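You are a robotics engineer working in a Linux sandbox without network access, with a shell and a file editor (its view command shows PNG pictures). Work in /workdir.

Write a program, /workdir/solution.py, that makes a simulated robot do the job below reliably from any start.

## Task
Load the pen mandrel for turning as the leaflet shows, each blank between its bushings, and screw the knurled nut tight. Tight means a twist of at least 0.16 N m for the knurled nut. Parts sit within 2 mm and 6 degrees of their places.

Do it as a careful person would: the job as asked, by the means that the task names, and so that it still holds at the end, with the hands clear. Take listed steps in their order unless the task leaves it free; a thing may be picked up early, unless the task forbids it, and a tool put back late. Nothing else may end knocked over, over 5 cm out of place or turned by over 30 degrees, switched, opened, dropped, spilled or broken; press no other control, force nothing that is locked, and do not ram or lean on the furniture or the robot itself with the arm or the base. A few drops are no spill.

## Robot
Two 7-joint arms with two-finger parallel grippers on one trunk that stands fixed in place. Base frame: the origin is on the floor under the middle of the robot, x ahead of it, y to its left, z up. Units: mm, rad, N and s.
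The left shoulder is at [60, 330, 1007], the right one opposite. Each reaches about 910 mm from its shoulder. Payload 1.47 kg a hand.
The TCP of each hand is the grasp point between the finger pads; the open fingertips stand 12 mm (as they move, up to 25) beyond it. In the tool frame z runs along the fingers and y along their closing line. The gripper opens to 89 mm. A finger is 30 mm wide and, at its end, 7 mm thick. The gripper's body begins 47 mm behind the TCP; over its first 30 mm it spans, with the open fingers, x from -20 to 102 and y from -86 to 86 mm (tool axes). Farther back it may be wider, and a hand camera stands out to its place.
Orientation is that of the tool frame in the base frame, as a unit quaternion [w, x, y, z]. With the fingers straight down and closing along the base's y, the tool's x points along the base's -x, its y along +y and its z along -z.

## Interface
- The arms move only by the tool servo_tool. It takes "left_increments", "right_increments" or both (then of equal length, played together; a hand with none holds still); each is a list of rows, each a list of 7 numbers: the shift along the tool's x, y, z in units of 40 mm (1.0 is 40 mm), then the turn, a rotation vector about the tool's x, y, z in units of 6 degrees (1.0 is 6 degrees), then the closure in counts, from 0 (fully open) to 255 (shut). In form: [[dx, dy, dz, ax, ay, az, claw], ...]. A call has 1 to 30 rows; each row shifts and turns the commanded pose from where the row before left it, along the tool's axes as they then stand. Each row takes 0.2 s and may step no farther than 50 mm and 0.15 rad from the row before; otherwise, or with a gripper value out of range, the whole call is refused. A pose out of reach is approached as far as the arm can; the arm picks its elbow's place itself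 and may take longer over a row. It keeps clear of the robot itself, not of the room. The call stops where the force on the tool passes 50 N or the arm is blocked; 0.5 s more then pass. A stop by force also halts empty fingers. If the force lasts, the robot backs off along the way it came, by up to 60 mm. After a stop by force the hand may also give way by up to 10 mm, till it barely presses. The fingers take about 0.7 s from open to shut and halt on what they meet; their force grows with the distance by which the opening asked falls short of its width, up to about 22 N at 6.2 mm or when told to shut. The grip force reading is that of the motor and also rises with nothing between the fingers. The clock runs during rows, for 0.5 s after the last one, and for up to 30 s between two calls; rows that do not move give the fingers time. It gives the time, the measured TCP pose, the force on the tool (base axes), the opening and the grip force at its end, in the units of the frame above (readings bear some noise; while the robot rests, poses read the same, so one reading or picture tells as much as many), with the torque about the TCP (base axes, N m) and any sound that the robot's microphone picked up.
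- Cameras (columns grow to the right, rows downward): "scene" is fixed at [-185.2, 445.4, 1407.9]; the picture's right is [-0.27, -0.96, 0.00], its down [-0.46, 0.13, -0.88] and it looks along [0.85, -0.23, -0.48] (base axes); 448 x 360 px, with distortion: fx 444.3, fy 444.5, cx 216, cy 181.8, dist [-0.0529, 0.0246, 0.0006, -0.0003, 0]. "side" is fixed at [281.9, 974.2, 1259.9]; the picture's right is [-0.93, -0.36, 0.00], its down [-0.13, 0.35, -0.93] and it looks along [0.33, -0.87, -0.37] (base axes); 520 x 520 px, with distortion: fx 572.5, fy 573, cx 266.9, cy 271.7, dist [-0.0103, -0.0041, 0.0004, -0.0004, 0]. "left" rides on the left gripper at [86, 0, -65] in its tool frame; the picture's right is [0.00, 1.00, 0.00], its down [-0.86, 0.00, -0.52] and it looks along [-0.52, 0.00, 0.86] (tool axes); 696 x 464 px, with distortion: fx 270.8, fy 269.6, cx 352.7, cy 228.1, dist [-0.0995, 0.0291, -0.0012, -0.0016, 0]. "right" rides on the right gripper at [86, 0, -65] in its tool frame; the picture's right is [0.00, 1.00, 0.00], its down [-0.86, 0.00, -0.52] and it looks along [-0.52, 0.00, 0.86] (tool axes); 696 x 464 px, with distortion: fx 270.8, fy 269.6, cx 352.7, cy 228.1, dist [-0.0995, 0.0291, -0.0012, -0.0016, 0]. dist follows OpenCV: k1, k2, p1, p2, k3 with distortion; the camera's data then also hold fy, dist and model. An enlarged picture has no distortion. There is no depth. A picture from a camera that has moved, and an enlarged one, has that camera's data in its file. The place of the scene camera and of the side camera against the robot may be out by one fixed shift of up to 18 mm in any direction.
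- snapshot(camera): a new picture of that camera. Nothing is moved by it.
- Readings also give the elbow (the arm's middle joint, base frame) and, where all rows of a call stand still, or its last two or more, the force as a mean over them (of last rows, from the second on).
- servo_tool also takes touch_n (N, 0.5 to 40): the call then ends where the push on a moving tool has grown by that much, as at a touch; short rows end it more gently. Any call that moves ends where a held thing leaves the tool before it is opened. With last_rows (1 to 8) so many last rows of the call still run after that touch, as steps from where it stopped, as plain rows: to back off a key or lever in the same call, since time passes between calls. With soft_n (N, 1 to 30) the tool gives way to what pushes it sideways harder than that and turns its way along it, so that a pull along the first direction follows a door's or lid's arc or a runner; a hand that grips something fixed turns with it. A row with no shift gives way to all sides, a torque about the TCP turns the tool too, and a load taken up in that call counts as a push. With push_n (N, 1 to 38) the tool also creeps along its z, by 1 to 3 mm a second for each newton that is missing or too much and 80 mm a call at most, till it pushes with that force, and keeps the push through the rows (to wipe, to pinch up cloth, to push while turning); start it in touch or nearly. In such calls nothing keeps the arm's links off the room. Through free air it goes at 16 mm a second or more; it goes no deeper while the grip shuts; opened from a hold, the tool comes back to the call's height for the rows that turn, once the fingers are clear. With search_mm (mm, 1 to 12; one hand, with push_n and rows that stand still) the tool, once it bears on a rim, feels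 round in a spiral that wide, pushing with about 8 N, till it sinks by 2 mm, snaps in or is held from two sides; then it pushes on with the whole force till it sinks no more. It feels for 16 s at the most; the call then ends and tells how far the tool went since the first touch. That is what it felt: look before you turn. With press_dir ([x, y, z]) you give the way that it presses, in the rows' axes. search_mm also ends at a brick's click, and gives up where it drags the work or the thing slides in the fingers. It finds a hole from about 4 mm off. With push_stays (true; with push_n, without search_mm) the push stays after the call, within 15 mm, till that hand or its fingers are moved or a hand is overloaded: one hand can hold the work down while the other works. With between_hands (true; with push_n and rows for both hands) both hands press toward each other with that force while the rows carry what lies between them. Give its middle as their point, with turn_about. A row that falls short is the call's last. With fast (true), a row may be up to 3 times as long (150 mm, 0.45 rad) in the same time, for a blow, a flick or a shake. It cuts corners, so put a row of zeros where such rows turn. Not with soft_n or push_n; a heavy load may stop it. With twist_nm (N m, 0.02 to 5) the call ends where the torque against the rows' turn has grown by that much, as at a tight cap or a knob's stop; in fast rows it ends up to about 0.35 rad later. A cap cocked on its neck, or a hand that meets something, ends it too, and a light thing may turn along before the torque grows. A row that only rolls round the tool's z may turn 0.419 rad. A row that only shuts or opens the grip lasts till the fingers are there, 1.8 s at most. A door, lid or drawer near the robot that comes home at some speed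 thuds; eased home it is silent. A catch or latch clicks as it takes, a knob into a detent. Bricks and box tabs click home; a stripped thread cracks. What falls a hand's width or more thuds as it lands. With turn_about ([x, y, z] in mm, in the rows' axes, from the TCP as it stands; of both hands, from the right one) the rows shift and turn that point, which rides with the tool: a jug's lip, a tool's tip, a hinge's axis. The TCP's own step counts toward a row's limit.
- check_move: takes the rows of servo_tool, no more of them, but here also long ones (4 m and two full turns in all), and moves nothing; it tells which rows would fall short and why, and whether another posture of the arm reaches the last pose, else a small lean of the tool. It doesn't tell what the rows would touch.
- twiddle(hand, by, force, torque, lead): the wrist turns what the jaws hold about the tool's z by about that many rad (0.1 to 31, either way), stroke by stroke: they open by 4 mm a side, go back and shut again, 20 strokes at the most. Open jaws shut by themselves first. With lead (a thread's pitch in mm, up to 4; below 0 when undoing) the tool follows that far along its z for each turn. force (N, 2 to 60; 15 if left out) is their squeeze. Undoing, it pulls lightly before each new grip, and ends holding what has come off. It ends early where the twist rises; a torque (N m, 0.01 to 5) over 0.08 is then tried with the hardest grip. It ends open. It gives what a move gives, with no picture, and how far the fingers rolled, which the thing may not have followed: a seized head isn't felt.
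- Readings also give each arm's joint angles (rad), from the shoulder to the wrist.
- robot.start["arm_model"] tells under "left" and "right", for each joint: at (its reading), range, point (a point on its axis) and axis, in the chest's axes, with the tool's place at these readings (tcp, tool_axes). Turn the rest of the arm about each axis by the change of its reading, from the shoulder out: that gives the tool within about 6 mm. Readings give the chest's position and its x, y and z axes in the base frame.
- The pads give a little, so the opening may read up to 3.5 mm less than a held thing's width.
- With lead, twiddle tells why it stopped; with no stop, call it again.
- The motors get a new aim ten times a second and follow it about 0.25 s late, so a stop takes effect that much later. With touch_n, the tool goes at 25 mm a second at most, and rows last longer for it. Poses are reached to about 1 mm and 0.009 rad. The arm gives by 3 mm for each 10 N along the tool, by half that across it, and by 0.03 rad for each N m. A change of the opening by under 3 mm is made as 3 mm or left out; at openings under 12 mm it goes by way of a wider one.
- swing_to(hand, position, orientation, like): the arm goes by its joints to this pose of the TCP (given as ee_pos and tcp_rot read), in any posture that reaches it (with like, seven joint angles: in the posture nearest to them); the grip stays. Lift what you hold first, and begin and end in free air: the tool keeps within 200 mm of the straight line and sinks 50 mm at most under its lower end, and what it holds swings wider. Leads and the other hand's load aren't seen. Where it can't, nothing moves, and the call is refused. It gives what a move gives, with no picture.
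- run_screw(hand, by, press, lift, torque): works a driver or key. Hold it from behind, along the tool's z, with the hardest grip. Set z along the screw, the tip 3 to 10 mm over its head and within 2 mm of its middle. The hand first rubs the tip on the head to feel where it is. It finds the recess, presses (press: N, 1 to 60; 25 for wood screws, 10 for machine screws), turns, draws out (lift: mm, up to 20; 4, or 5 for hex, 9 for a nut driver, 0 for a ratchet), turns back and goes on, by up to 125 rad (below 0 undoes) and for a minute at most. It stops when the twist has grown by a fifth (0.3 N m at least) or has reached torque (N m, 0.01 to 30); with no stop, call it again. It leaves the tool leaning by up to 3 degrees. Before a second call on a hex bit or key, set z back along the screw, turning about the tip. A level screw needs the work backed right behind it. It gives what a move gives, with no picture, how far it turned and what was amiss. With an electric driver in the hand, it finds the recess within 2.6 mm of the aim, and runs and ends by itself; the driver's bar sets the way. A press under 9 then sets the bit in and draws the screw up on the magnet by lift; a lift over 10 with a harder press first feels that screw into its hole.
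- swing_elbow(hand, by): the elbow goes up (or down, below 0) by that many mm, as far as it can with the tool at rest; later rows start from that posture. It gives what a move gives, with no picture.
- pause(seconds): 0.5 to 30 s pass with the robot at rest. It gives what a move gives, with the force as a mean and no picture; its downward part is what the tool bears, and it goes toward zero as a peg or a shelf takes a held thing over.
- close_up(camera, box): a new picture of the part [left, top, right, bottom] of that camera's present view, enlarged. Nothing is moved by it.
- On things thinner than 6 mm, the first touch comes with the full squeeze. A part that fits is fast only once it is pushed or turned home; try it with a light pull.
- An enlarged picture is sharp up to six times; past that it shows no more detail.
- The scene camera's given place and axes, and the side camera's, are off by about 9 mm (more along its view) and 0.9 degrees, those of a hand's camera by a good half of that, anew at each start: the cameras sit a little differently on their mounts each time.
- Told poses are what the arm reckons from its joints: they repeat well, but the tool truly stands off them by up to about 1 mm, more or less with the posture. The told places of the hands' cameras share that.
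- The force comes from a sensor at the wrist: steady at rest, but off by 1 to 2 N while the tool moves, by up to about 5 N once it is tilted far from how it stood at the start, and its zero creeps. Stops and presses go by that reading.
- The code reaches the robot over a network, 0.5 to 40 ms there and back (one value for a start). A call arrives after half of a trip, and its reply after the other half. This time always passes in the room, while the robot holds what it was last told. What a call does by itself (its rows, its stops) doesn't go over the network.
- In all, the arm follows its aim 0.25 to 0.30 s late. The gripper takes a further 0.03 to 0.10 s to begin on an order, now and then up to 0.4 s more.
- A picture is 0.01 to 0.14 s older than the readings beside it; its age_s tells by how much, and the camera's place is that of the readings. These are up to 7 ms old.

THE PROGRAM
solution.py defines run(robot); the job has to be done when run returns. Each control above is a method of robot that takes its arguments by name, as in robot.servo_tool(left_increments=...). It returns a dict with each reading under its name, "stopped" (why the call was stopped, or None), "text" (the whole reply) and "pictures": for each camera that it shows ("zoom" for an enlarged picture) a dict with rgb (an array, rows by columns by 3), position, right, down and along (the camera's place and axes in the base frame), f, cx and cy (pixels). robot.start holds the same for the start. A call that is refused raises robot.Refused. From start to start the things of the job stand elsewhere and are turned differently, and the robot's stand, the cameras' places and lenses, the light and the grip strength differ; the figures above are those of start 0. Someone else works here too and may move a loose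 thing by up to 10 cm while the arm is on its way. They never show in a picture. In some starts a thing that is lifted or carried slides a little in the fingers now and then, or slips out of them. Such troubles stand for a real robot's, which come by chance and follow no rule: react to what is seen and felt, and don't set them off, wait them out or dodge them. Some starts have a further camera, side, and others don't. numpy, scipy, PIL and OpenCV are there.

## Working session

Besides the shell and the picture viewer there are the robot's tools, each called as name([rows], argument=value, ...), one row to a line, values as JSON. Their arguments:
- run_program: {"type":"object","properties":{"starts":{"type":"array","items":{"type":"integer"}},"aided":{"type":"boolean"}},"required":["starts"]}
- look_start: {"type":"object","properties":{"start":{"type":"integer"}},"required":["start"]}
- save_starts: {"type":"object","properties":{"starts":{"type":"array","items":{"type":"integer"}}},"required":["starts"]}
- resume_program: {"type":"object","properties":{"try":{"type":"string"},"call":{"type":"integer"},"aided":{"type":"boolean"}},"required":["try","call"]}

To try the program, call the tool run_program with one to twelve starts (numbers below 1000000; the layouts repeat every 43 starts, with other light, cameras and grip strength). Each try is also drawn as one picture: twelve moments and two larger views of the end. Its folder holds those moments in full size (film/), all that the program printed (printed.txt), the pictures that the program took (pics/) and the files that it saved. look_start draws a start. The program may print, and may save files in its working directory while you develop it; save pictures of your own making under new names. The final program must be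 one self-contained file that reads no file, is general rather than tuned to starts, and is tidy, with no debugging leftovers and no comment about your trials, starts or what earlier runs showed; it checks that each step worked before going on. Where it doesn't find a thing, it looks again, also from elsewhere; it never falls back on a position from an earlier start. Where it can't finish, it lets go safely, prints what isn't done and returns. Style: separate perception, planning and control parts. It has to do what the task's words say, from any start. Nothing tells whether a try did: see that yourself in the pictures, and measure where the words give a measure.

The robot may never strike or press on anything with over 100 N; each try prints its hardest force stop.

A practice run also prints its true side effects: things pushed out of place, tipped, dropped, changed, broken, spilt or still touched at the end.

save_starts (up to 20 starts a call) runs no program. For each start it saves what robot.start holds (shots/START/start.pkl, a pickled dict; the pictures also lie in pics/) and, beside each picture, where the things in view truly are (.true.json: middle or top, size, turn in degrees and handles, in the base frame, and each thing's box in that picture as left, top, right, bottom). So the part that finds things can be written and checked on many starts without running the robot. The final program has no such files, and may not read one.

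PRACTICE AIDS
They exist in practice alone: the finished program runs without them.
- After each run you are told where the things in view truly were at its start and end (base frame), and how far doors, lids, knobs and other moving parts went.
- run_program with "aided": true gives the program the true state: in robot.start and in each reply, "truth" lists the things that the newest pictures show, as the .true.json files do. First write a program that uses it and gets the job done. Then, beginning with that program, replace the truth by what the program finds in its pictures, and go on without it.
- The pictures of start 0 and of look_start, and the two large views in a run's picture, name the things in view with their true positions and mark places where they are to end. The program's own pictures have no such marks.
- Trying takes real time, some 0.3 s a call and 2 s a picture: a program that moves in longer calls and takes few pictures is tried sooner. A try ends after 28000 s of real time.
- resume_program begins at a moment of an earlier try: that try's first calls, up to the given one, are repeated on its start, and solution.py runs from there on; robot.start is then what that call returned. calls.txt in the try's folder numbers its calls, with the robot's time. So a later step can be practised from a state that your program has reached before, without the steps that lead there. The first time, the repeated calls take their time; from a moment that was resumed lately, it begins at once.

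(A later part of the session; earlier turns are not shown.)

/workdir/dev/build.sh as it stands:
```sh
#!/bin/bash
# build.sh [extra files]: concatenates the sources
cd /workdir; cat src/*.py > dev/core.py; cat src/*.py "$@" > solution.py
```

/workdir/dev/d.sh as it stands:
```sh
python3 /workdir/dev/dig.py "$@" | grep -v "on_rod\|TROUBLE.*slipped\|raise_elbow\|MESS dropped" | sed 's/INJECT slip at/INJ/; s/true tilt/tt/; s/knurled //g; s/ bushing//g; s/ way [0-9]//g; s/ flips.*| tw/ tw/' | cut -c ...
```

```bash
cd /workdir && for r in runs/042_start32*; do echo $r; sed -n '/transfer knurled nut/,$p' $r/log.txt | cut -c1-200; done;  W=250 bash dev/d.sh 042 | grep -v "nut"
```

```text
runs/042_start321
[224   400s] transfer knurled nut: tilt 45 az -4 c 0.2 way 1 w 26+16 -> rod tilt 45 az 8 c 0.1 way 1 drop 0
[228   406s] resting 0.59 shift [-0.77 -1.44  0.27] turn 0.0 lean 0 err [-0.94 -0.38 -1.27] true tilt 0
[228   406s] resting 0.39 shift [-0.65 -1.52  0.07] turn 0.0 lean 180 err [-0.82 -0.46 -1.47] true tilt 0
[236   414s] can_follow True lift 20 across 140 turn 30 back 33
[239   423s] swing_elbow {'hand': 'right', 'by': 68.32720513182744}
[239   423s] raise_elbow wanted [ 0.19  0.06 -0.01  2.11 -0.94  0.39  1.23] got [ 1.5   0.2  -1.37  2.16 -0.54  0.26  0.96]
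[241   425s] between_fingers 0.59 shift [-0.23 -0.    0.06] turn [ 0.26  0.61 -0.  ] err [-1.09  0.49 -2.41] true tilt 0
[241   425s] ODD nut tilt
[241   425s] find_tip [-0.17 -0.69  0.  ] 0.91
[243   427s] between_fingers 0.59 shift [-1.59 -0.12 -0.52] turn [ -0.04 -13.39   0.03] err [-0.51 -0.45 -2.45] true tilt 15
[243   427s] ODD nut tilt
[243   427s] find_tip [ 0.42 -1.58  0.  ] 0.82
[248   434s] touch_down True over goal 2.3
[249   439s] feel_down over goal 0.3 lateral [ 0.6  -0.46] F [-0.15 -0.66  4.54]
[253   446s] on_rod knurled nut [8.2  0.63] err [-0.53  0.8  -9.66] true tilt 0
[258   516s] twiddle 18.675 [687.1, -249.6, 965.1]
[259   583s] twiddle 14.835 [687.7, -249.7, 962.2]
[259   583s] twiddle stopped: the twist at the wrist rose to the torque asked for
[260   596s] twiddle 0.314 [687.5, -249.5, 962.2]
[260   596s] twiddle stopped: the twist at the wrist rose to the torque asked for
[264   604s] on_rod knurled nut [1.3  0.61] err [-0.53  0.8  -2.66] true tilt 0
[266   607s] END loaded 8 cpu 37 rss 602
runs/042_start322
[296   446s] transfer knurled nut: tilt 56 az 5 c 0.3 way 1 w 26+16 -> rod tilt 56 az 2 c 0.0 way 1 drop 0
[300   454s] resting 0.52 shift [ 0.24  0.09 -0.34] turn 0.0 lean 0 err [ 0.12 -0.38 -1.61] true tilt 0
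[300   454s] resting 0.37 shift [0.26 0.1  0.1 ] turn 0.0 lean 180 err [ 0.14 -0.36 -1.17] true tilt 0
[308   462s] can_follow True lift 20 across 150 turn 15 back 33
[312   469s] between_fingers 0.56 shift [-0.51  0.03 -0.07] turn [-0.16  0.35 -0.  ] err [ 0.07  0.07 -2.63] true tilt 1
[312   469s] ODD nut tilt
[312   469s] find_tip [0.61 0.62 0.  ] 0.88
[314   471s] between_fingers 0.55 shift [ 3.03  0.04 -1.01] turn [-0.06  9.49  0.03] err [ 0.18  0.91 -2.69] true tilt 14
[314   471s] ODD nut tilt
[314   471s] find_tip [0.56 0.59 0.  ] 0.91
[316   473s] between_fingers 0.47 shift [1.24 0.11 0.09] turn [-0.01 17.62 -0.02] err [-0.53  0.51 -2.71] true tilt 18
[316   473s] ODD nut tilt
[316   473s] find_tip [0.25 0.44 0.  ] 0.92
[321   480s] touch_down True over goal 2.1
[322   486s] feel_down over goal -0.3 lateral [0.32 0.13] F [-0.79  0.03  5.56]
[326   493s] on_rod knurled nut [7.9  0.61] err [-0.3  -0.47 -9.78] true tilt 0
[334   566s] twiddle 18.675 [662.5, 309.7, 963.3]
[335   633s] twiddle 14.835 [663.5, 310.0, 960.0]
[335   633s] twiddle stopped: the twist at the wrist rose to the torque asked for
[336   644s] twiddle 0.017 [663.4, 310.1, 959.8]
[336   644s] twiddle stopped: the twist at the wrist rose to the torque asked for
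[340   651s] on_rod knurled nut [1.6  0.63] err [-0.3  -0.47 -2.78] true tilt 0
[342   655s] END loaded 8 cpu 65 rss 601
== 042_start321
[ 33 36s] survey n=8
[ 54 75s] touch_down True over goal 177.2
[ 55 85s] feel_down over goal 97.2 lateral [-0.74 -0.38] F [-1.03 -1.14 1.96]
[ 65 105s] resting 0.50 shift [-0.24 -2.55 0.28] turn 0.0 lean 0 err [-0.42 -1.03 -1.18] tt 0
[ 82 130s] touch_down True over goal 162.7
[ 83 139s] feel_down over goal 83.4 lateral [-0.03 -0.58] F [-0.77 -0.87 2.09]
[109 186s] touch_down True over goal 5.2
[136 243s] touch_down True over goal 99.8
[137 255s] feel_down over goal 20.2 lateral [-0.25 -0.43] F [-2.83 -2.23 2.13]
[167 305s] touch_down True over goal 5.7
[219 389s] touch_down True over goal 21.6
[243 427s] between_fingers 0.59 shift [-1.59 -0.12 -0.52] turn [ -0.04 -13.39 0.03] err [-0.51 -0.45 -2.45] tt 15
[243 427s] find_tip [ 0.42 -1.58 0. ] 0.82
[248 434s] touch_down True over goal 2.3
[266 607s] END loaded 8 cpu 37 rss 602
   rod 0.1:0.74 0.7:0.73 -2.0:0.69 0.1:0.70 -1.1:0.64 -0.8:0.82 -0.5:0.71 8.2:0.63 1.3:0.61 | twiddle 33.8 | lifts 35 35 35 35 20 20 20 20
== 042_start322
[ 33 36s] survey n=8
[ 55 79s] touch_down True over goal 177.3
[ 56 88s] feel_down over goal 97.5 lateral [-0.15 0.31] F [-0.13 0.4 0.74]
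[ 75 122s] servo_tool stopped: stopped in row 16 (left hand): the held thing left the tool; the commanded pose is now the measured one
[ 99 138s] survey n=7
[118 177s] touch_down True over goal 163.2
[119 186s] feel_down over goal 83.3 lateral [-0. 0.36] F [-0.6 0. 1.14]
[166 264s] servo_tool stopped: stopped in row 5 (left hand): the held thing left the tool; the commanded pose is now the measured one
[190 280s] survey n=5
[314 471s] between_fingers 0.55 shift [ 3.03 0.04 -1.01] turn [-0.06 9.49 0.03] err [ 0.18 0.91 -2.69] tt 14
[316 473s] between_fingers 0.47 shift [1.24 0.11 0.09] turn [-0.01 17.62 -0.02] err [-0.53 0.51 -2.71] tt 18
[321 480s] touch_down True over goal 2.1
[342 655s] END loaded 8 cpu 65 rss 601
   rod 1.0:0.72 9.4:0.17 0.4:0.75 1.0:0.67 -3.2:0.15 0.4:0.77 0.4:0.70 0.4:0.76 0.4:0.68 7.9:0.61 1.6:0.63 | twiddle 33.5 | lifts 35 35 35 35 35 35 20 20 35 20
```

```bash
cd /workdir && for r in runs/03[0-9]_* runs/04*; do [ -f $r/log.txt ] || continue; a=$(grep -c "left the tool" $r/log.txt); b=$(grep -c "TROUBLE.*slipped" $r/log.txt); i=$(grep -c "INJECT\|MESS" $r/log.txt); e=$(grep -o "END loaded [0-9]" $r/log.txt | cut -c12); echo -n "${r#runs/}:$a/$b$([ $i -gt 0 ] && echo -n i)=$e "; done | sed 's/_start/_/g'; echo; for r in runs/040_start320 runs/040_start323 runs/041* runs/042_start322; do echo $r; grep -B3 "left the tool" $r/log.txt | grep -v resting | cut -c1-150; done
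```

```text
032_176:0/0=8 032_183:0/0=8 032_186:0/0=8 032_192:0/0=8 032_194:0/0=8 032_208:0/0=8 032_210:0/0=8 032_213:4/4=6 035_177:1/1=8 035_194:0/0=8 035_213:2/2=6 035_301:0/0=8 036_213:0/0= 036_302:0/0=8 036_303:0/0= 036_304:0/0=8 036_305:0/0=8 036_306:0/0=6 036_307:0/0= 036_308:0/0=8 036_309:0/0=8 036_310:2/2= 038_311:0/6i=8 038_312:0/5i=8 038_313:1/6i=8 038_314:0/5i=8 039_315:0/0i=8 039_316:0/0i=8 039_317:2/2i=8 039_318:1/1i=8 040_319:0/0=8 040_320:1/1=8 040_321:0/0=8 040_322:0/0=8 040_323:1/1=8 040_324:0/0=8 041_323:1/1=8 041_324:1/1=8 042_321:0/0=8 042_322:2/2=8 
runs/040_start320
[ 84   131s] transfer long blank: tilt 62 az -9 c 0.1 way 1 w 22+16 -> rod tilt 62 az -12 c 0.1 way 1 drop 0
[ 94   144s] can_follow True lift 20 across 159 turn 11 back 35
[ 96   148s] servo_tool stopped: stopped in row 9 (right hand): the held thing left the tool; the commanded pose is now the measured one
runs/040_start323
[320   530s] transfer spacer: tilt 62 az -7 c 0.1 way 1 w 15+16 -> rod tilt 62 az -7 c 0.1 way 1 drop 0
[332   545s] can_follow True lift 20 across 296 turn 30 back 39
[334   548s] servo_tool stopped: stopped in row 7 (right hand): the held thing left the tool; the commanded pose is now the measured one
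runs/041_start323
[253   453s] transfer spacer: tilt 62 az -7 c 0.1 way 1 w 15+16 -> rod tilt 62 az -7 c 0.1 way 1 drop 0
[263   465s] can_follow True lift 20 across 297 turn 30 back 38
[265   472s] servo_tool stopped: stopped in row 24 (right hand): the held thing left the tool; the commanded pose is now the measured one
runs/041_start324
[106   181s] on_rod steel bushing [0.7  0.75] err [ 0.21 -0.45 -1.71] true tilt 0
[106   181s] transfer long blank: tilt 62 az 5 c 2.5 way 1 w 22+7 -> rod tilt 62 az -44 c 0.5 way 1 drop 0
[119   202s] servo_tool stopped: stopped in row 9 (left hand): the held thing left the tool; the commanded pose is now the measured one
runs/042_start322
[ 73   116s] can_follow True lift 35 across 215 turn 45 back 39
[ 75   122s] servo_tool stopped: stopped in row 16 (left hand): the held thing left the tool; the commanded pose is now the measured one
--
[153   246s] transfer brass bushing: tilt 45 az 3 c 0.5 way 1 w 17+16 -> rod tilt 45 az 2 c 0.0 way 1 drop 0
[165   262s] can_follow True lift 35 across 119 turn 15 back 108
[166   264s] servo_tool stopped: stopped in row 5 (left hand): the held thing left the tool; the commanded pose is now the measured one
```

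```bash
cd /workdir && for r in runs/032_start213 runs/035_start213 runs/036_start310; do echo $r; grep "calibrate" $r/log.txt | cut -c1-80;  grep -B1 -A4 "left the tool" $r/log.txt | grep -v "resting\|on_rod" | cut -c1-230 | tail -12; tail -3 $r/log.txt | cut -c1-200; cat $r/printed.txt | tail -3 | cut -c1-300; done; ls runs/035_start213
```

```text
runs/032_start213
[ 17    29s] calibrate [ 687.63 -199.74  747.89] yaw 90.0 mount [-4.26 -4.43  9.
[158   219s] find_all long blank [ 651. -295.  759.] 0deg 0.56; knurled nut [645. -79. 752.] 0deg 0.38; brass bushing [577. -54. 758.] 0deg 0.38; short blank [ 643. -427.  769.] 0deg 0.56; black bushing [602. -79. 754.] 0deg 0.38;
[165   250s] identify steel bushing 0.50 [593.62 -40.79 754.38] lean 0 err [-0.38  0.21  0.38] true tilt 0
--
[224   351s] servo_tool stopped: stopped in row 5 (right hand): the held thing left the tool; the commanded pose is now the measured one
[225   354s] TROUBLE in take : the long blank slipped out of the fingers
[243   366s] find_all long blank [ 711. -309.  741.] 90deg 0.47; knurled nut [645. -79. 752.] 0deg 0.51; brass bushing [577. -54. 758.] 0deg 0.43; short blank [ 643. -427.  770.] 0deg 0.57; black bushing [602. -79. 754.] 0deg 0.42
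[250   387s] identify long blank 0.61 [ 711.1  -309.42  740.  ] lean 90 err [ 0.1  -0.42 -1.  ] true tilt 90
--
[319   495s] servo_tool stopped: stopped in row 9 (right hand): the held thing left the tool; the commanded pose is now the measured one
[320   496s] TROUBLE in take : the short blank slipped out of the fingers
[343   511s] find_all knurled nut [645. -79. 752.] 0deg 0.49; short blank [ 596. -420.  742.] 90deg 0.60; black bushing [602. -79. 754.] 0deg 0.39
[348   531s] identify short blank 0.61 [ 596.47 -420.99  739.82] lean 90 err [-0.53 -0.99 -1.18] true tilt 90
[662   871s] TROUBLE in fetch : the spacer cannot be found
[662   871s] report the spacer cannot be found
[664   883s] END loaded 6 cpu 207
Not done: the spacer cannot be found. Still to be fitted: spacer, knurled nut.
runs/035_start213
[ 17    29s] calibrate [ 687.69 -199.68  748.06] yaw 89.9 mount [-4.24 -4.55  9.
[181   281s] can_follow True lift 20 across 180 turn 0 back 107
[183   288s] servo_tool stopped: stopped in row 23 (right hand): the held thing left the tool; the commanded pose is now the measured one
[183   288s] TROUBLE in carry : the brass bushing slipped out of the fingers
[207   305s] find_all knurled nut [645. -79. 753.] 0deg 0.45; brass bushing [ 608. -190.  738.] 90deg 0.24; short blank [ 642. -428.  770.] 0deg 0.59; spacer [ 550. -498.  737.] 0deg 0.60; black bushing [602. -79. 755.] 0deg 0.37
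[212   326s] identify brass bushing 0.28 [ 607.46 -189.85  738.05] lean 90 err [-0.54  0.15  0.05] true tilt 90
--
[310   497s] swing_to stopped: stopped (right hand): the held thing left the tool; the commanded pose is now the measured one
[312   502s] travel True refusals 1 wanted [-0.38  0.13  0.47  2.19 -0.68 -0.17  0.53] got [-0.43  0.14  0.53  2.19 -0.66 -0.16  0.51]
[312   502s] TROUBLE in descend : the spacer slipped out of the fingers
[330   514s] find_all knurled nut [645. -79. 752.] 0deg 0.52
[481   660s] TROUBLE in fetch : the spacer cannot be found
[481   660s] report the spacer cannot be found
[483   672s] END loaded 6 cpu 137
Not done: the spacer cannot be found. Still to be fitted: spacer, knurled nut.
runs/036_start310
[ 17    28s] calibrate [ 687.2  -200.11  747.73] yaw 90.0 mount [-3.76 -0.84  3.
[ 49    74s] between_fingers 0.15 shift [-0.46  0.29  0.59] turn [0.04 0.3  0.  ] err [-0.76 -0.8   0.11] true tilt 0
[ 50    75s] servo_tool stopped: stopped in row 4 (right hand): the held thing left the tool; the commanded pose is now the measured one
[ 50    75s] TROUBLE in set_down : the spacer slipped out of the fingers
[ 74    92s] find_all long blank [ 638. -381.  774.] 0deg 0.46; knurled nut [ 637. -117.  752.] 0deg 0.52; brass bushing [604. -46. 758.] 0deg 0.38; short blank [ 645. -421.  769.] 0deg 0.47; spacer [ 598. -261.  737.] 0deg 0.60; 
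[ 74    92s] transfer spacer: tilt 62 az -7 c 0.1 way 1 w 15+16 -> rod tilt 62 az -12 c 0.2 way 1 drop 0
--
[166   245s] can_follow True lift 35 across 181 turn 30 back 38
[168   249s] servo_tool stopped: stopped in row 11 (right hand): the held thing left the tool; the commanded pose is now the measured one
[168   249s] TROUBLE in carry : the brass bushing slipped out of the fingers
[192   267s] find_all knurled nut [ 637. -116.  752.] 0deg 0.51; brass bushing [ 637. -236.  738.] 90deg 0.22; short blank [ 645. -421.  769.] 0deg 0.54; spacer [ 524. -499.  737.] 90deg 0.47; black bushing [579. -77. 754.] 0deg 0
[197   287s] identify brass bushing 0.27 [ 636.07 -236.85  738.2 ] lean 90 err [-0.93 -0.85  0.2 ] true tilt 90
[220   316s] transfer brass bushing NONE
[220   316s] TROUBLE in fetch : the brass bushing cannot be taken where it lies
[222   322s] on_rod brass bushing [13.6  0.2] err [ 50.2   35.89 115.73] true tilt 90
calls.txt
dump.pkl
film
film.png
log.txt
pics
printed.txt
solution.py
```

```bash
cd /workdir && dev/build.sh dev/spy.py && rm -rf runs/00* runs/01[0-4]*
```

```text
(no output)
```

run_program(starts=[325,326,327,328,329,330], aided=true)

```text
start 325: the program ran to its end; ended at 614 s after 307 calls; force stops 0; side effects: none; picture: runs/043_start325/film.png
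truly, at the start (base frame, mm): spacer middle [662.0, 379.0, 737.0], turned 64.0 degrees; steel bushing middle [500.0, 386.0, 754.0], turned 64.0 degrees; long pen blank middle [760.0, 174.0, 774.0], turned -49.0 degrees; brass bushing middle [524.0, 361.0, 758.0], turned -39.0 degrees; short pen blank middle [800.0, 129.0, 769.0], turned -49.0 degrees; black bushing middle [551.0, 343.0, 754.0], turned -41.0 degrees; spacer middle [700.0, 129.0, 737.0], turned -149.0 degrees; knurled nut middle [585.0, 383.0, 752.0], turned -41.0 degrees
truly, at the end (base frame, mm): spacer middle [663.0, 310.0, 771.0], turned 136.0 degrees; steel bushing middle [663.0, 310.0, 787.0], turned 74.0 degrees; long pen blank middle [663.0, 310.0, 819.0], turned -46.0 degrees; brass bushing middle [663.0, 310.0, 854.0], turned -36.0 degrees; short pen blank middle [664.0, 310.0, 884.0], turned -45.0 degrees; black bushing middle [663.0, 310.0, 910.0], turned -25.0 degrees; spacer middle [663.0, 310.0, 927.0], turned -157.0 degrees; knurled nut middle [663.0, 310.0, 942.0], turned 173.0 degrees
The mandrel is loaded and its nut is tight.

start 326: the program ran to its end; ended at 780 s after 385 calls; force stops 0; side effects: none; picture: runs/043_start326/film.png
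truly, at the start (base frame, mm): spacer middle [754.0, -26.0, 737.0], turned -70.0 degrees; steel bushing middle [592.0, -34.0, 754.0], turned -100.0 degrees; long pen blank middle [689.0, -427.0, 774.0], turned -100.0 degrees; brass bushing middle [566.0, -81.0, 758.0], turned -160.0 degrees; short pen blank middle [662.0, -498.0, 769.0], turned 125.0 degrees; black bushing middle [575.0, -133.0, 754.0], turned -100.0 degrees; spacer middle [612.0, -302.0, 737.0], turned 18.0 degrees; knurled nut middle [626.0, -142.0, 752.0], turned -100.0 degrees
truly, at the end (base frame, mm): spacer middle [688.0, -251.0, 927.0], turned -78.0 degrees; steel bushing middle [688.0, -250.0, 787.0], turned -106.0 degrees; long pen blank middle [688.0, -250.0, 819.0], turned -90.0 degrees; brass bushing middle [688.0, -250.0, 854.0], turned -154.0 degrees; short pen blank middle [688.0, -250.0, 884.0], turned 89.0 degrees; black bushing middle [688.0, -250.0, 910.0], turned -100.0 degrees; spacer middle [688.0, -250.0, 771.0], turned 33.0 degrees; knurled nut middle [688.0, -250.0, 941.0], turned 107.0 degrees
The mandrel is loaded and its nut is tight.

start 327: the program ran to its end; ended at 579 s after 272 calls; force stops 0; side effects: none; picture: runs/043_start327/film.png
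truly, at the start (base frame, mm): spacer middle [431.0, 373.0, 737.0], turned -151.0 degrees; steel bushing middle [535.0, 460.0, 754.0], turned 14.0 degrees; long pen blank middle [650.0, 204.0, 774.0], turned -43.0 degrees; brass bushing middle [571.0, 417.0, 758.0], turned -41.0 degrees; short pen blank middle [694.0, 163.0, 769.0], turned -43.0 degrees; black bushing middle [609.0, 384.0, 754.0], turned -41.0 degrees; spacer middle [582.0, 362.0, 737.0], turned -155.0 degrees; knurled nut middle [643.0, 423.0, 752.0], turned -41.0 degrees
truly, at the end (base frame, mm): spacer middle [664.0, 310.0, 927.0], turned 163.0 degrees; steel bushing middle [663.0, 310.0, 787.0], turned 92.0 degrees; long pen blank middle [663.0, 309.0, 819.0], turned -45.0 degrees; brass bushing middle [663.0, 310.0, 854.0], turned -61.0 degrees; short pen blank middle [663.0, 310.0, 884.0], turned 45.0 degrees; black bushing middle [663.0, 310.0, 910.0], turned -52.0 degrees; spacer middle [663.0, 309.0, 771.0], turned 159.0 degrees; knurled nut middle [663.0, 310.0, 942.0], turned 177.0 degrees
The mandrel is loaded and its nut is tight.

start 328: the program ran to its end; ended at 621 s after 300 calls; force stops 0; side effects: none; picture: runs/043_start328/film.png
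truly, at the start (base frame, mm): spacer middle [474.0, 313.0, 737.0], turned -105.0 degrees; steel bushing middle [471.0, 478.0, 754.0], turned -54.0 degrees; long pen blank middle [717.0, 250.0, 759.0], turned 25.0 degrees; brass bushing middle [501.0, 437.0, 758.0], turned -54.0 degrees; short pen blank middle [750.0, 137.0, 769.0], turned -86.0 degrees; black bushing middle [530.0, 397.0, 754.0], turned -54.0 degrees; spacer middle [627.0, 168.0, 737.0], turned 118.0 degrees; knurled nut middle [588.0, 417.0, 752.0], turned -105.0 degrees
truly, at the end (base frame, mm): spacer middle [663.0, 309.0, 927.0], turned -146.0 degrees; steel bushing middle [663.0, 310.0, 787.0], turned -98.0 degrees; long pen blank middle [663.0, 310.0, 819.0], turned -44.0 degrees; brass bushing middle [663.0, 310.0, 854.0], turned -70.0 degrees; short pen blank middle [663.0, 310.0, 884.0], turned -45.0 degrees; black bushing middle [663.0, 310.0, 910.0], turned -68.0 degrees; spacer middle [663.0, 310.0, 771.0], turned 104.0 degrees; knurled nut middle [663.0, 310.0, 942.0], turned 141.0 degrees
The mandrel is loaded and its nut is tight.

start 329: the program ran to its end; ended at 521 s after 340 calls; force stops 0; side effects: pen spacer0 on the floor; picture: runs/043_start329/film.png
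truly, at the start (base frame, mm): spacer middle [742.0, -274.0, 737.0], turned -158.0 degrees; steel bushing middle [558.0, -29.0, 754.0], turned -55.0 degrees; long pen blank middle [588.0, -304.0, 774.0], turned -77.0 degrees; brass bushing middle [586.0, -70.0, 758.0], turned -55.0 degrees; short pen blank middle [602.0, -362.0, 769.0], turned -77.0 degrees; black bushing middle [615.0, -111.0, 754.0], turned -55.0 degrees; spacer middle [735.0, -372.0, 737.0], turned -81.0 degrees; knurled nut middle [657.0, -81.0, 752.0], turned -55.0 degrees
truly, at the end (base frame, mm): spacer middle [989.0, -491.0, 7.0], turned -89.0 degrees; steel bushing middle [558.0, -29.0, 754.0], turned -55.0 degrees; long pen blank middle [588.0, -304.0, 774.0], turned -77.0 degrees; brass bushing middle [586.0, -70.0, 758.0], turned -55.0 degrees; short pen blank middle [602.0, -362.0, 769.0], turned -77.0 degrees; black bushing middle [615.0, -111.0, 754.0], turned -55.0 degrees; spacer middle [688.0, -199.0, 771.0], turned -20.0 degrees; knurled nut middle [657.0, -81.0, 752.0], turned -55.0 degrees
Not done: the steel bushing cannot be taken where it lies. Still to be fitted: steel bushing, long blank, brass bushing, short blank, black bushing, spacer, knurled nut.

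start 330: the program ran to its end; ended at 563 s after 255 calls; force stops 0; side effects: none; picture: runs/043_start330/film.png
truly, at the start (base frame, mm): spacer middle [669.0, -168.0, 737.0], turned -173.0 degrees; steel bushing middle [581.0, -17.0, 754.0], turned -91.0 degrees; long pen blank middle [642.0, -372.0, 774.0], turned -76.0 degrees; brass bushing middle [580.0, -67.0, 758.0], turned -91.0 degrees; short pen blank middle [662.0, -409.0, 769.0], turned -61.0 degrees; black bushing middle [563.0, -98.0, 754.0], turned -68.0 degrees; spacer middle [607.0, -257.0, 737.0], turned 136.0 degrees; knurled nut middle [631.0, -118.0, 752.0], turned -91.0 degrees
truly, at the end (base frame, mm): spacer middle [688.0, -250.0, 927.0], turned -114.0 degrees; steel bushing middle [688.0, -250.0, 787.0], turned -94.0 degrees; long pen blank middle [688.0, -250.0, 819.0], turned -89.0 degrees; brass bushing middle [688.0, -250.0, 854.0], turned -126.0 degrees; short pen blank middle [688.0, -250.0, 884.0], turned 0.0 degrees; black bushing middle [688.0, -250.0, 910.0], turned -63.0 degrees; spacer middle [688.0, -250.0, 771.0], turned 136.0 degrees; knurled nut middle [688.0, -250.0, 942.0], turned 140.0 degrees
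The mandrel is loaded and its nut is tight.
```

```bash
cd /workdir && W=200 bash dev/d.sh 043 | grep -v "touch_down True over goal\|feel_down over goal"
```

```text
== 043_start325
[ 33 35s] survey n=8
[ 33 35s] transfer spacer: tilt -0 az -126 c 4.0 w 15+16 -> bench lean 0 tilt 0 az -14 c 0.1 drop 0
[ 47 69s] descend HIGH carry
[143 233s] between_fingers 0.62 shift [ 0.73 0.37 -3.05] turn [ 0.46 0.62 -0. ] err [ 0.25 0.04 -2.65] tt 1
[218 350s] TROUBLE in take : the fingers did not close on the spacer
[242 366s] survey n=2
[307 614s] END loaded 8 cpu 50 rss 603
   rod -0.2:0.77 -0.2:0.74 -1.1:0.67 -0.2:0.75 0.1:0.74 -0.5:0.77 -0.8:0.16 -0.5:0.69 7.6:0.68 0.7:0.70 | twiddle 33.5 | lifts 35 35 20 35 20 20 35 20
== 043_start326
[ 33 35s] survey n=8
[150 232s] servo_tool stopped: stopped in row 16 (right hand): the held thing left the tool; the commanded pose is now the measured one
[174 246s] survey short blank [ 632. -252. 752.] 61deg 0.50 n=4
[181 281s] identify short blank 0.53 [ 631.82 -251.94 751.97] lean 61 err [ 0.82 0.06 -0.03] tt 61
[181 281s] transfer short blank: tilt 44 az -2 c 0.6 w 22+16 -> bench lean 90 tilt 15 az -7 c 0.1 drop 0
[205 329s] identify short blank 0.69 [ 567.26 -550.03 739.17] lean 90 err [ 1.26 -0.03 -1.83] tt 90
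[217 348s] TROUBLE in take : the fingers did not close on the short blank
[241 365s] survey short blank [ 627. -578. 741.] 90deg 0.66 n=4
[246 386s] identify short blank 0.68 [ 627.02 -577.64 739.56] lean 90 err [ 0.02 -0.64 -1.44] tt 90
[246 386s] transfer short blank: tilt 65 az -7 c 3.7 w 22+16 -> bench lean 0 tilt -25 az 52 c 0.5 drop 0
[270 429s] resting 0.63 shift [5.6 1.46 0.06] turn 0.0 lean 0 err [ 1.41 0.53 -1.42] tt 180
[385 780s] END loaded 8 cpu 98 rss 599
   rod 1.9:0.75 1.6:0.73 2.2:0.72 1.6:0.70 13.6:0.20 13.3:0.18 1.3:0.71 0.7:0.79 0.4:0.77 8.5:0.64 1.0:0.63 | twiddle 40.2 | lifts 20 35 20 35 20 20 20 20 20 35 20
== 043_start327
[ 33 36s] survey n=8
[ 68 116s] identify steel 0.42 [534.74 460.37 753.37] lean 0 err [-0.26 0.37 -0.63] tt 0
[106 186s] descend HIGH carry
[271 579s] END loaded 8 cpu 48 rss 599
   rod 0.4:0.67 0.1:0.66 -2.0:0.72 0.1:0.72 -0.5:0.73 -0.5:0.75 -0.5:0.65 7.6:0.64 0.7:0.65 | twiddle 33.5 | lifts 35 20 20 20 20 35 20
== 043_start328
[ 17 29s] calibrate [663.25 310.43 746.71] yaw 135.1 mount [ -1.12 0.37 -12.81] [-0.02 -0.35 -0.3 ] views 6 anchors 0
[ 33 36s] survey n=8
[ 98 153s] servo_tool stopped: stopped in row 7 (left hand): the held thing left the tool; the commanded pose is now the measured one
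[122 167s] survey long blank [794. 283. 740.] 90deg 0.53 n=6
[129 195s] identify long blank 0.19 [794.21 281.78 739.38] lean 90 err [ 0.21 0.78 -1.62] tt 90
[144 230s] descend HIGH carry
[172 279s] between_fingers 0.54 shift [-1.85 0.7 -3.41] turn [-0.01 -0.51 -0. ] err [-0.93 0.52 -3.25] tt 1
[300 621s] END loaded 8 cpu 67 rss 599
   rod 0.1:0.76 -0.2:0.71 13.9:0.16 -1.1:0.77 -0.5:0.68 -0.2:0.69 -1.1:0.72 -0.8:0.71 7.6:0.57 0.7:0.58 | twiddle 33.5 | lifts 35 35 35 20 20 35 20
== 043_start329
[ 33 36s] survey spacer [ 743. -273. 736.] 0deg 0.37 n=8
[ 40 58s] identify spacer 0.61 [ 742.38 -273.51 736.84] lean 0 err [ 0.38 0.49 -0.16] tt 0
[ 54 82s] servo_tool stopped: stopped in row 2 (right hand): the held thing left the tool; the commanded pose is now the measured one
[ 55 83s] servo_tool stopped: stopped in row 2 (right hand): the held thing left the tool; the commanded pose is now the measured one
[ 79 95s] survey spacer [557. -28. 751.] WRONG([735.0, -372.0, 737.0] 0deg) 0deg 0.25; steel [552. -12. 738.] WRONG([558.0, -29.0, 754.0] 0deg) 0deg 0.21 n=10
[113 183s] identify steel 0.10 [556.8 -19.32 738.47] lean 180 err [ -1.2 9.68 -15.53] tt 0
[113 183s] TROUBLE in fetch : the steel cannot be taken where it lies
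[136 198s] survey spacer [558. -29. 750.] WRONG([688.0, -199.0, 771.0] 0deg) 0deg 0.22; steel [887. -71. 735.] WRONG([558.0, -29.0, 754.0] 0deg) 107deg 0.20 n=9
[143 226s] identify steel 0.14 [882.46 -75.06 735.9 ] lean 90 err [324.46 -46.06 -18.1 ] tt 0
[143 226s] TROUBLE in fetch : the steel cannot be taken where it lies
[161 237s] survey spacer [557. -28. 751.] WRONG([688.0, -199.0, 771.0] 0deg) 0deg 0.25; steel [ 811. -474. 738.] WRONG([558.0, -29.0, 754.0] 0deg) 113deg 0.21 n=9
[168 264s] identify steel 0.14 [ 808.85 -470.28 736.35] lean 90 err [ 250.85 -441.28 -17.65] tt 0
[168 264s] TROUBLE in fetch : the steel cannot be taken where it lies
[191 278s] survey spacer [557. -29. 751.] WRONG([688.0, -199.0, 771.0] 0deg) 0deg 0.24; steel [ 814. -467. 734.] WRONG([558.0, -29.0, 754.0] 0deg) 107deg 0.20 n=9
[198 310s] identify steel 0.14 [ 809.01 -469.86 735.88] lean 90 err [ 251.01 -440.86 -18.12] tt 0
[198 310s] TROUBLE in fetch : the steel cannot be taken where it lies
[221 324s] survey spacer [559. -29. 751.] WRONG([688.0, -199.0, 771.0] 0deg) 0deg 0.24; steel [ 810. -476. 738.] WRONG([558.0, -29.0, 754.0] 0deg) 114deg 0.19 n=9
[228 354s] identify steel 0.12 [ 808.64 -474.06 738.46] lean 0 err [ 250.64 -445.06 -15.54] tt 0
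[228 354s] TROUBLE in fetch : the steel cannot be taken where it lies
[246 366s] survey spacer [557. -29. 751.] WRONG([688.0, -199.0, 771.0] 0deg) 0deg 0.26; steel [ 877. -120. 738.] WRONG([558.0, -29.0, 754.0] 0deg) 117deg 0.20 n=9
[253 391s] identify steel 0.12 [ 874.84 -124.47 737.41] lean 107 err [316.84 -95.47 -16.59] tt 0
[253 391s] TROUBLE in fetch : the steel cannot be taken where it lies
[276 404s] survey spacer [557. -29. 750.] WRONG([688.0, -199.0, 771.0] 0deg) 0deg 0.26; steel [886. -70. 736.] WRONG([558.0, -29.0, 754.0] 0deg) 111deg 0.22 n=9
[283 434s] identify steel 0.15 [883.04 -75.09 735.71] lean 90 err [325.04 -46.09 -18.29] tt 0
[283 434s] TROUBLE in fetch : the steel cannot be taken where it lies
[306 448s] survey spacer [558. -29. 750.] WRONG([688.0, -199.0, 771.0] 0deg) 0deg 0.24; steel [ 811. -477. 736.] WRONG([558.0, -29.0, 754.0] 0deg) 112deg 0.20 n=9
[313 477s] identify steel 0.13 [ 810.65 -473.92 735.94] lean 90 err [ 252.65 -444.92 -18.06] tt 0
[313 477s] TROUBLE in fetch : the steel cannot be taken where it lies
[331 490s] survey spacer [558. -29. 751.] WRONG([688.0, -199.0, 771.0] 0deg) 0deg 0.24; steel [ 877. -121. 738.] WRONG([558.0, -29.0, 754.0] 0deg) 114deg 0.20 n=9
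[338 515s] identify steel 0.14 [ 875.56 -125.64 737.54] lean 110 err [317.56 -96.64 -16.46] tt 0
[338 515s] TROUBLE in fetch : the steel cannot be taken where it lies
[338 515s] report the steel cannot be taken where it lies
[340 521s] END loaded 1 cpu 217 rss 603
   rod -2.6:0.23 0.7:0.71 8.5:0.23 7.6:0.24 8.2:0.23 -3.5:0.17 8.2:0.24 8.2:0.24 8.2:0.24 8.5:0.23 | twiddle 0.0 | lifts 35 35
== 043_start330
[ 33 34s] survey n=8
[102 166s] descend HIGH carry
[115 196s] servo_tool right hand out of reach, approached as far as the arm can row 8 (row 8: the arm is stretched; short by 10.0 mm and 0.0 rad)
[252 563s] END loaded 8 cpu 45 rss 599
   rod 0.4:0.71 0.7:0.72 2.2:0.60 0.7:0.70 0.7:0.72 0.4:0.68 -0.5:0.61 7.6:0.63 1.3:0.63 | twiddle 33.5 | lifts 20 35 35 20 20 35 20
```

```bash
cd /workdir && sed -n '1,16p' runs/043_start329/log.txt | cut -c1-200; sed -n '42,58p' runs/043_start329/calls.txt | tr '\n' ';'; echo; sed -n '/transfer knurled nut/,$p' runs/043_start326/log.txt | cut -c1-170; sed -n '/^\[10[0-9]/,/^\[12[0-9]/p' runs/043_start330/log.txt | cut -c1-150
```

```text
[ 17    29s] calibrate [ 688.69 -199.71  746.85] yaw 90.1 mount [-1.34  0.92 -3.16] [0.22 0.07 0.17] views 6 anchors 1
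[ 33    36s] find_all long blank [ 589. -303.  773.] 0deg 0.54; knurled nut [657. -81. 752.] 0deg 0.56; brass bushing [586. -69. 757.] 0deg 0.41; short blank [ 603. -362.  768.] 0deg 0.53; spacer [ 73
[ 40    58s] identify spacer 0.61 [ 742.38 -273.51  736.84] lean 0 err [ 0.38  0.49 -0.16] true tilt 0
[ 40    58s] transfer spacer: tilt 62 az 86 c 1.4 way 1 w 15+16 -> rod tilt 62 az -12 c 0.1 way 1 drop 0
[ 44    68s] resting 0.66 shift [ 0.22 -0.65  0.33] turn 0.0 lean 0 err [ 0.6  -0.16  0.17] true tilt 0
[ 51    75s] can_follow True lift 35 across 56 turn 0 back 39
[ 54    82s] servo_tool stopped: stopped in row 2 (right hand): the held thing left the tool; the commanded pose is now the measured one
[ 54    82s] TROUBLE in thread : the spacer slipped out of the fingers
[ 55    83s] servo_tool stopped: stopped in row 2 (right hand): the held thing left the tool; the commanded pose is now the measured one
[ 58    86s] on_rod spacer [-2.6   0.23] err [-46.31 172.29  32.85] true tilt 0
[ 79    95s] find_all long blank [ 589. -303.  773.] 0deg 0.49; knurled nut [657. -80. 751.] 0deg 0.52; brass bushing [586. -69. 757.] 0deg 0.44; short blank [ 603. -362.  768.] 0deg 0.42; spacer [ 73
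[ 79    95s] transfer spacer: tilt 62 az 34 c 0.4 way 1 w 15+16 -> rod tilt 62 az -12 c 0.1 way 1 drop 0
[ 83   125s] resting 0.65 shift [-1.27 -1.61  0.83] turn 0.0 lean 0 err [-0.08 -0.34 -0.3 ] true tilt 0
[ 89   131s] can_follow True lift 35 across 111 turn 60 back 38
[ 93   139s] between_fingers 0.41 shift [-0.28  0.13 -0.06] turn [-0.2  -0.27 -0.  ] err [ 0.78 -0.04  0.16] true tilt 0
[ 93   139s] find_tip [-0.08  0.02  0.  ] 0.91
42 65.7 s swing_to;43 67.7 s servo_tool;44 67.7 s close_up;45 68.9 s servo_tool;46 70.0 s servo_tool;47 71.2 s servo_tool;48 72.6 s servo_tool;49 73.7 s servo_tool;50 74.9 s servo_tool;51 75.3 s check_move;52 76.8 s servo_tool;53 80.6 s servo_tool;54 82.0 s servo_tool;55 82.9 s servo_tool;56 84.0 s servo_tool;57 86.3 s swing_to;58 86.3 s close_up;
[348   553s] transfer knurled nut: tilt 62 az -3 c 0.3 way 1 w 26+16 -> rod tilt 62 az 8 c 0.1 way 1 drop 0
[352   559s] resting 0.54 shift [-1.37 -0.16 -0.78] turn 0.0 lean 0 err [-0.73 -0.15  0.01] true tilt 0
[352   559s] resting 0.36 shift [-1.17 -0.05 -0.02] turn 0.0 lean 180 err [-0.52 -0.04  0.77] true tilt 0
[358   566s] can_follow True lift 20 across 123 turn 0 back 33
[362   572s] between_fingers 0.63 shift [0.63 0.04 0.1 ] turn [0.09 0.25 0.  ] err [-0.02 -0.79 -0.33] true tilt 0
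[362   572s] find_tip [-0.14 -0.1   0.  ] 0.86
[366   579s] touch_down True over goal 0.3
[367   584s] feel_down over goal 0.1 lateral [0.87 0.24] F [-1.42 -0.39  5.2 ]
[371   591s] on_rod knurled nut [8.5  0.64] err [ 0.47 -0.19 -7.98] true tilt 0
[376   660s] twiddle 18.675 [688.1, -249.9, 963.8]
[377   720s] twiddle 15.708 [688.0, -250.0, 960.9]
[378   756s] twiddle 5.812 [687.7, -249.3, 959.4]
[378   756s] twiddle stopped: the twist at the wrist rose to the torque asked for
[379   768s] twiddle 0.017 [687.8, -248.9, 959.4]
[379   768s] twiddle stopped: the twist at the wrist rose to the torque asked for
[383   777s] on_rod knurled nut [1.   0.63] err [ 0.47 -0.19  0.02] true tilt 0
[385   780s] END loaded 8 cpu 98 rss 599
[102   166s] travel True refusals 3 wanted [ 0.6   0.11 -0.26  2.17  1.01 -0.34 -0.79] got [ 0.6   0.11 -0.26  2.17  1.02 -0.34 -0.8 ]
[102   166s] descend HIGH carry
[104   167s] between_fingers 0.70 shift [ 0.02  0.02 -0.04] turn [ 0.04 -0.15 -0.21] err [-0.4   0.65 -0.86] true tilt 0
[104   167s] find_tip [-3.9  -2.85  0.  ] 0.23
[106   176s] between_fingers 0.66 shift [ 0.49 -1.47  0.09] turn [-0.03 -0.01 -0.12] err [-1.31 -0.57 -0.64] true tilt 0
[106   176s] find_tip [ 0.05 -1.49  0.  ] 0.29
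[110   186s] touch_down False over goal 142.7
[112   190s] touch_down True over goal 6.3
[113   193s] feel_down over goal 0.1 lateral [-0.76 -0.23] F [-2.03 -0.62  3.71]
[115   196s] servo_tool right hand out of reach, approached as far as the arm can row 8 (row 8: the arm is stretched; short by 10.0 mm and 0.0 rad)
[118   204s] on_rod long blank [2.2 0.6] err [-1.92 -0.09 -0.63] true tilt 1
[118   204s] transfer brass bushing: tilt 62 az 18 c 0.3 way 1 w 17+16 -> rod tilt 62 az 8 c 0.1 way 1 drop 0
[122   212s] resting 0.51 shift [ 0.61 -0.38 -0.15] turn 0.0 lean 0 err [-0.25  0.42 -0.46] true tilt 0
```

View /workdir/runs/043_start329/film.png

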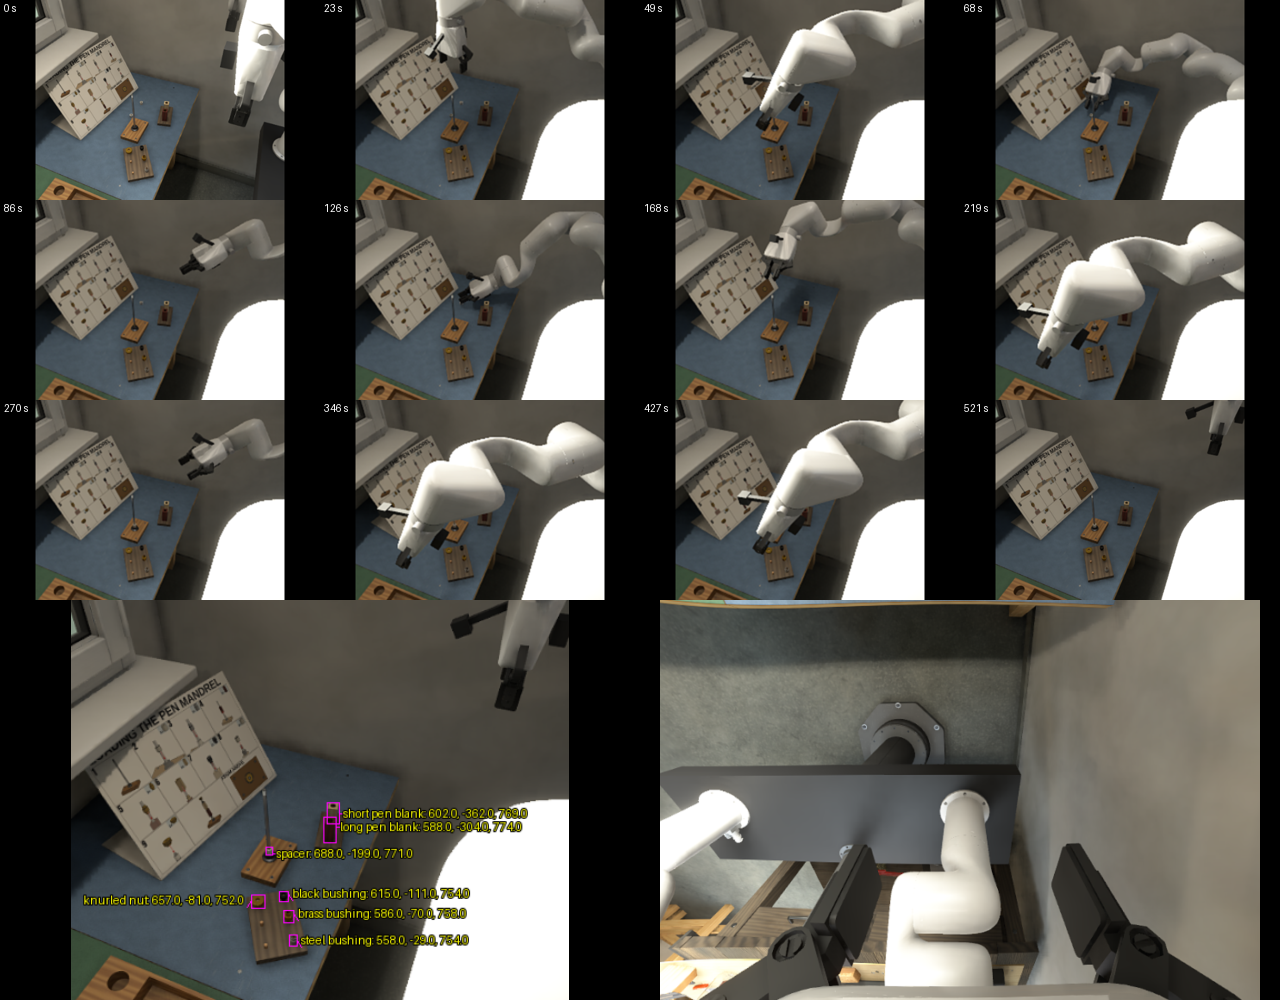

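```bash
cd /workdir && python3 - <<'EOF'
import glob,re,collections
c=collections.Counter(); far=[]
for f in sorted(glob.glob('runs/03[5-9]*/log.txt')+glob.glob('runs/04*/log.txt')):
    last=None
    for l in open(f):
        if '] transfer ' in l and 'NONE' not in l: last=l
        if 'TROUBLE' in l: last=None
        if last and ('HIGH carry' in l or 'can_follow True' in l):
            kind=last.split('transfer ')[1].split(':')[0]; k=('blank' if 'blank' in kind else 'round','rod' if '-> rod' in last else 'bench','HIGH' if 'HIGH' in l else 'low'); c[k]+=1
            if k[0]=='round' and k[2]=='HIGH': print(f.split('/')[1],re.sub(r' way \d','',last[22:].strip()))
            if k[1]=='bench' and k[2]=='low': far.append(l.split('lift')[1].split()[0:3:2])
            last=None
print(sorted(c.items())); print(' '.join('/'.join(x) for x in far))
EOF
```

```text
035_start177 spacer: tilt -12 az -140 c 4.7 w 14+16 -> bench lean 90 tilt -0 az 13 c 0.1 drop 0
035_start177 knurled nut: tilt 45 az 2 c 0.2 w 26+16 -> rod tilt 45 az 2 c 0.0 drop 0
035_start194 black bushing: tilt 45 az -3 c 0.1 w 16+16 -> rod tilt 45 az 8 c 0.1 drop 0
035_start194 knurled nut: tilt 45 az -2 c 0.2 w 26+16 -> rod tilt 45 az 8 c 0.1 drop 0
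035_start213 spacer: tilt -0 az -40 c 7.2 w 15+5 -> bench lean 0 tilt 0 az -11 c 0.1 drop 0
035_start213 brass bushing: tilt -0 az -133 c 1.4 w 17+16 -> rod tilt 90 az -59 c 0.6 drop 0
035_start301 black bushing: tilt 62 az -9 c 0.4 w 16+16 -> rod tilt 62 az 2 c 0.0 drop 0
036_start213 spacer: tilt 0 az -40 c 7.1 w 15+5 -> bench lean 0 tilt -0 az -10 c 0.1 drop 0
036_start306 spacer: tilt 45 az 91 c 3.9 w 15+7 -> rod tilt 45 az -43 c 4.1 drop 45
036_start310 spacer: tilt -12 az -152 c 4.0 w 15+16 -> bench lean 0 tilt -12 az -11 c 0.1 drop 0
038_start311 brass bushing: tilt -0 az -128 c 1.4 w 17+16 -> rod tilt 90 az -60 c 0.6 drop 0
038_start311 spacer: tilt 56 az 76 c 1.1 w 15+16 -> rod tilt 56 az 2 c 0.0 drop 0
038_start313 spacer: tilt 56 az 7 c 0.1 w 15+16 -> rod tilt 56 az -44 c 0.5 drop 0
038_start313 steel bushing: tilt -0 az 49 c 5.3 w 14+16 -> bench lean 0 tilt -0 az 14 c 0.1 drop 0
038_start314 spacer: tilt -0 az -107 c 5.0 w 15+16 -> bench lean 0 tilt 0 az 7 c 0.1 drop 0
039_start315 spacer: tilt 0 az -4 c 10.2 w 15+5 -> bench lean 0 tilt -0 az -10 c 0.6 drop 0
039_start315 steel bushing: tilt -0 az -75 c 0.8 w 14+16 -> rod tilt 90 az 79 c 0.8 drop 0
039_start315 brass bushing: tilt -0 az -178 c 5.4 w 17+16 -> rod tilt 90 az -60 c 0.6 drop 0
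039_start315 black bushing: tilt -0 az -155 c 1.7 w 16+16 -> rod tilt 90 az -60 c 0.6 drop 0
039_start316 spacer: tilt -12 az -84 c 13.6 w 15+5 -> bench lean 0 tilt -12 az -55 c 0.6 drop 0
039_start316 brass bushing: tilt 0 az 54 c 5.7 w 26+16 -> bench lean 90 tilt 0 az 7 c 0.1 drop 0
039_start316 knurled nut: tilt 62 az 1 c 2.4 w 26+16 -> bench lean 105 tilt -13 az -136 c 4.1 drop 0
039_start317 spacer: tilt 0 az 72 c 3.9 w 15+7 -> rod tilt 90 az -58 c 3.0 drop 30
039_start318 black bushing: tilt -12 az 39 c 7.0 w 16+16 -> bench lean 105 tilt 63 az 11 c 6.7 drop 5
041_start323 spacer: tilt 0 az -23 c 5.9 w 15+16 -> bench lean 0 tilt 0 az -7 c 0.1 drop 0
043_start325 spacer: tilt -0 az -126 c 4.0 w 15+16 -> bench lean 0 tilt 0 az -14 c 0.1 drop 0
[(('blank', 'bench', 'HIGH'), 1), (('blank', 'bench', 'low'), 4), (('blank', 'rod', 'HIGH'), 11), (('blank', 'rod', 'low'), 67), (('round', 'bench', 'HIGH'), 13), (('round', 'bench', 'low'), 7), (('round', 'rod', 'HIGH'), 13), (('round', 'rod', 'low'), 221)]
110/289 80/232 110/321 20/89 110/252 35/104 35/116 110/290 110/290 20/301 20/49
```

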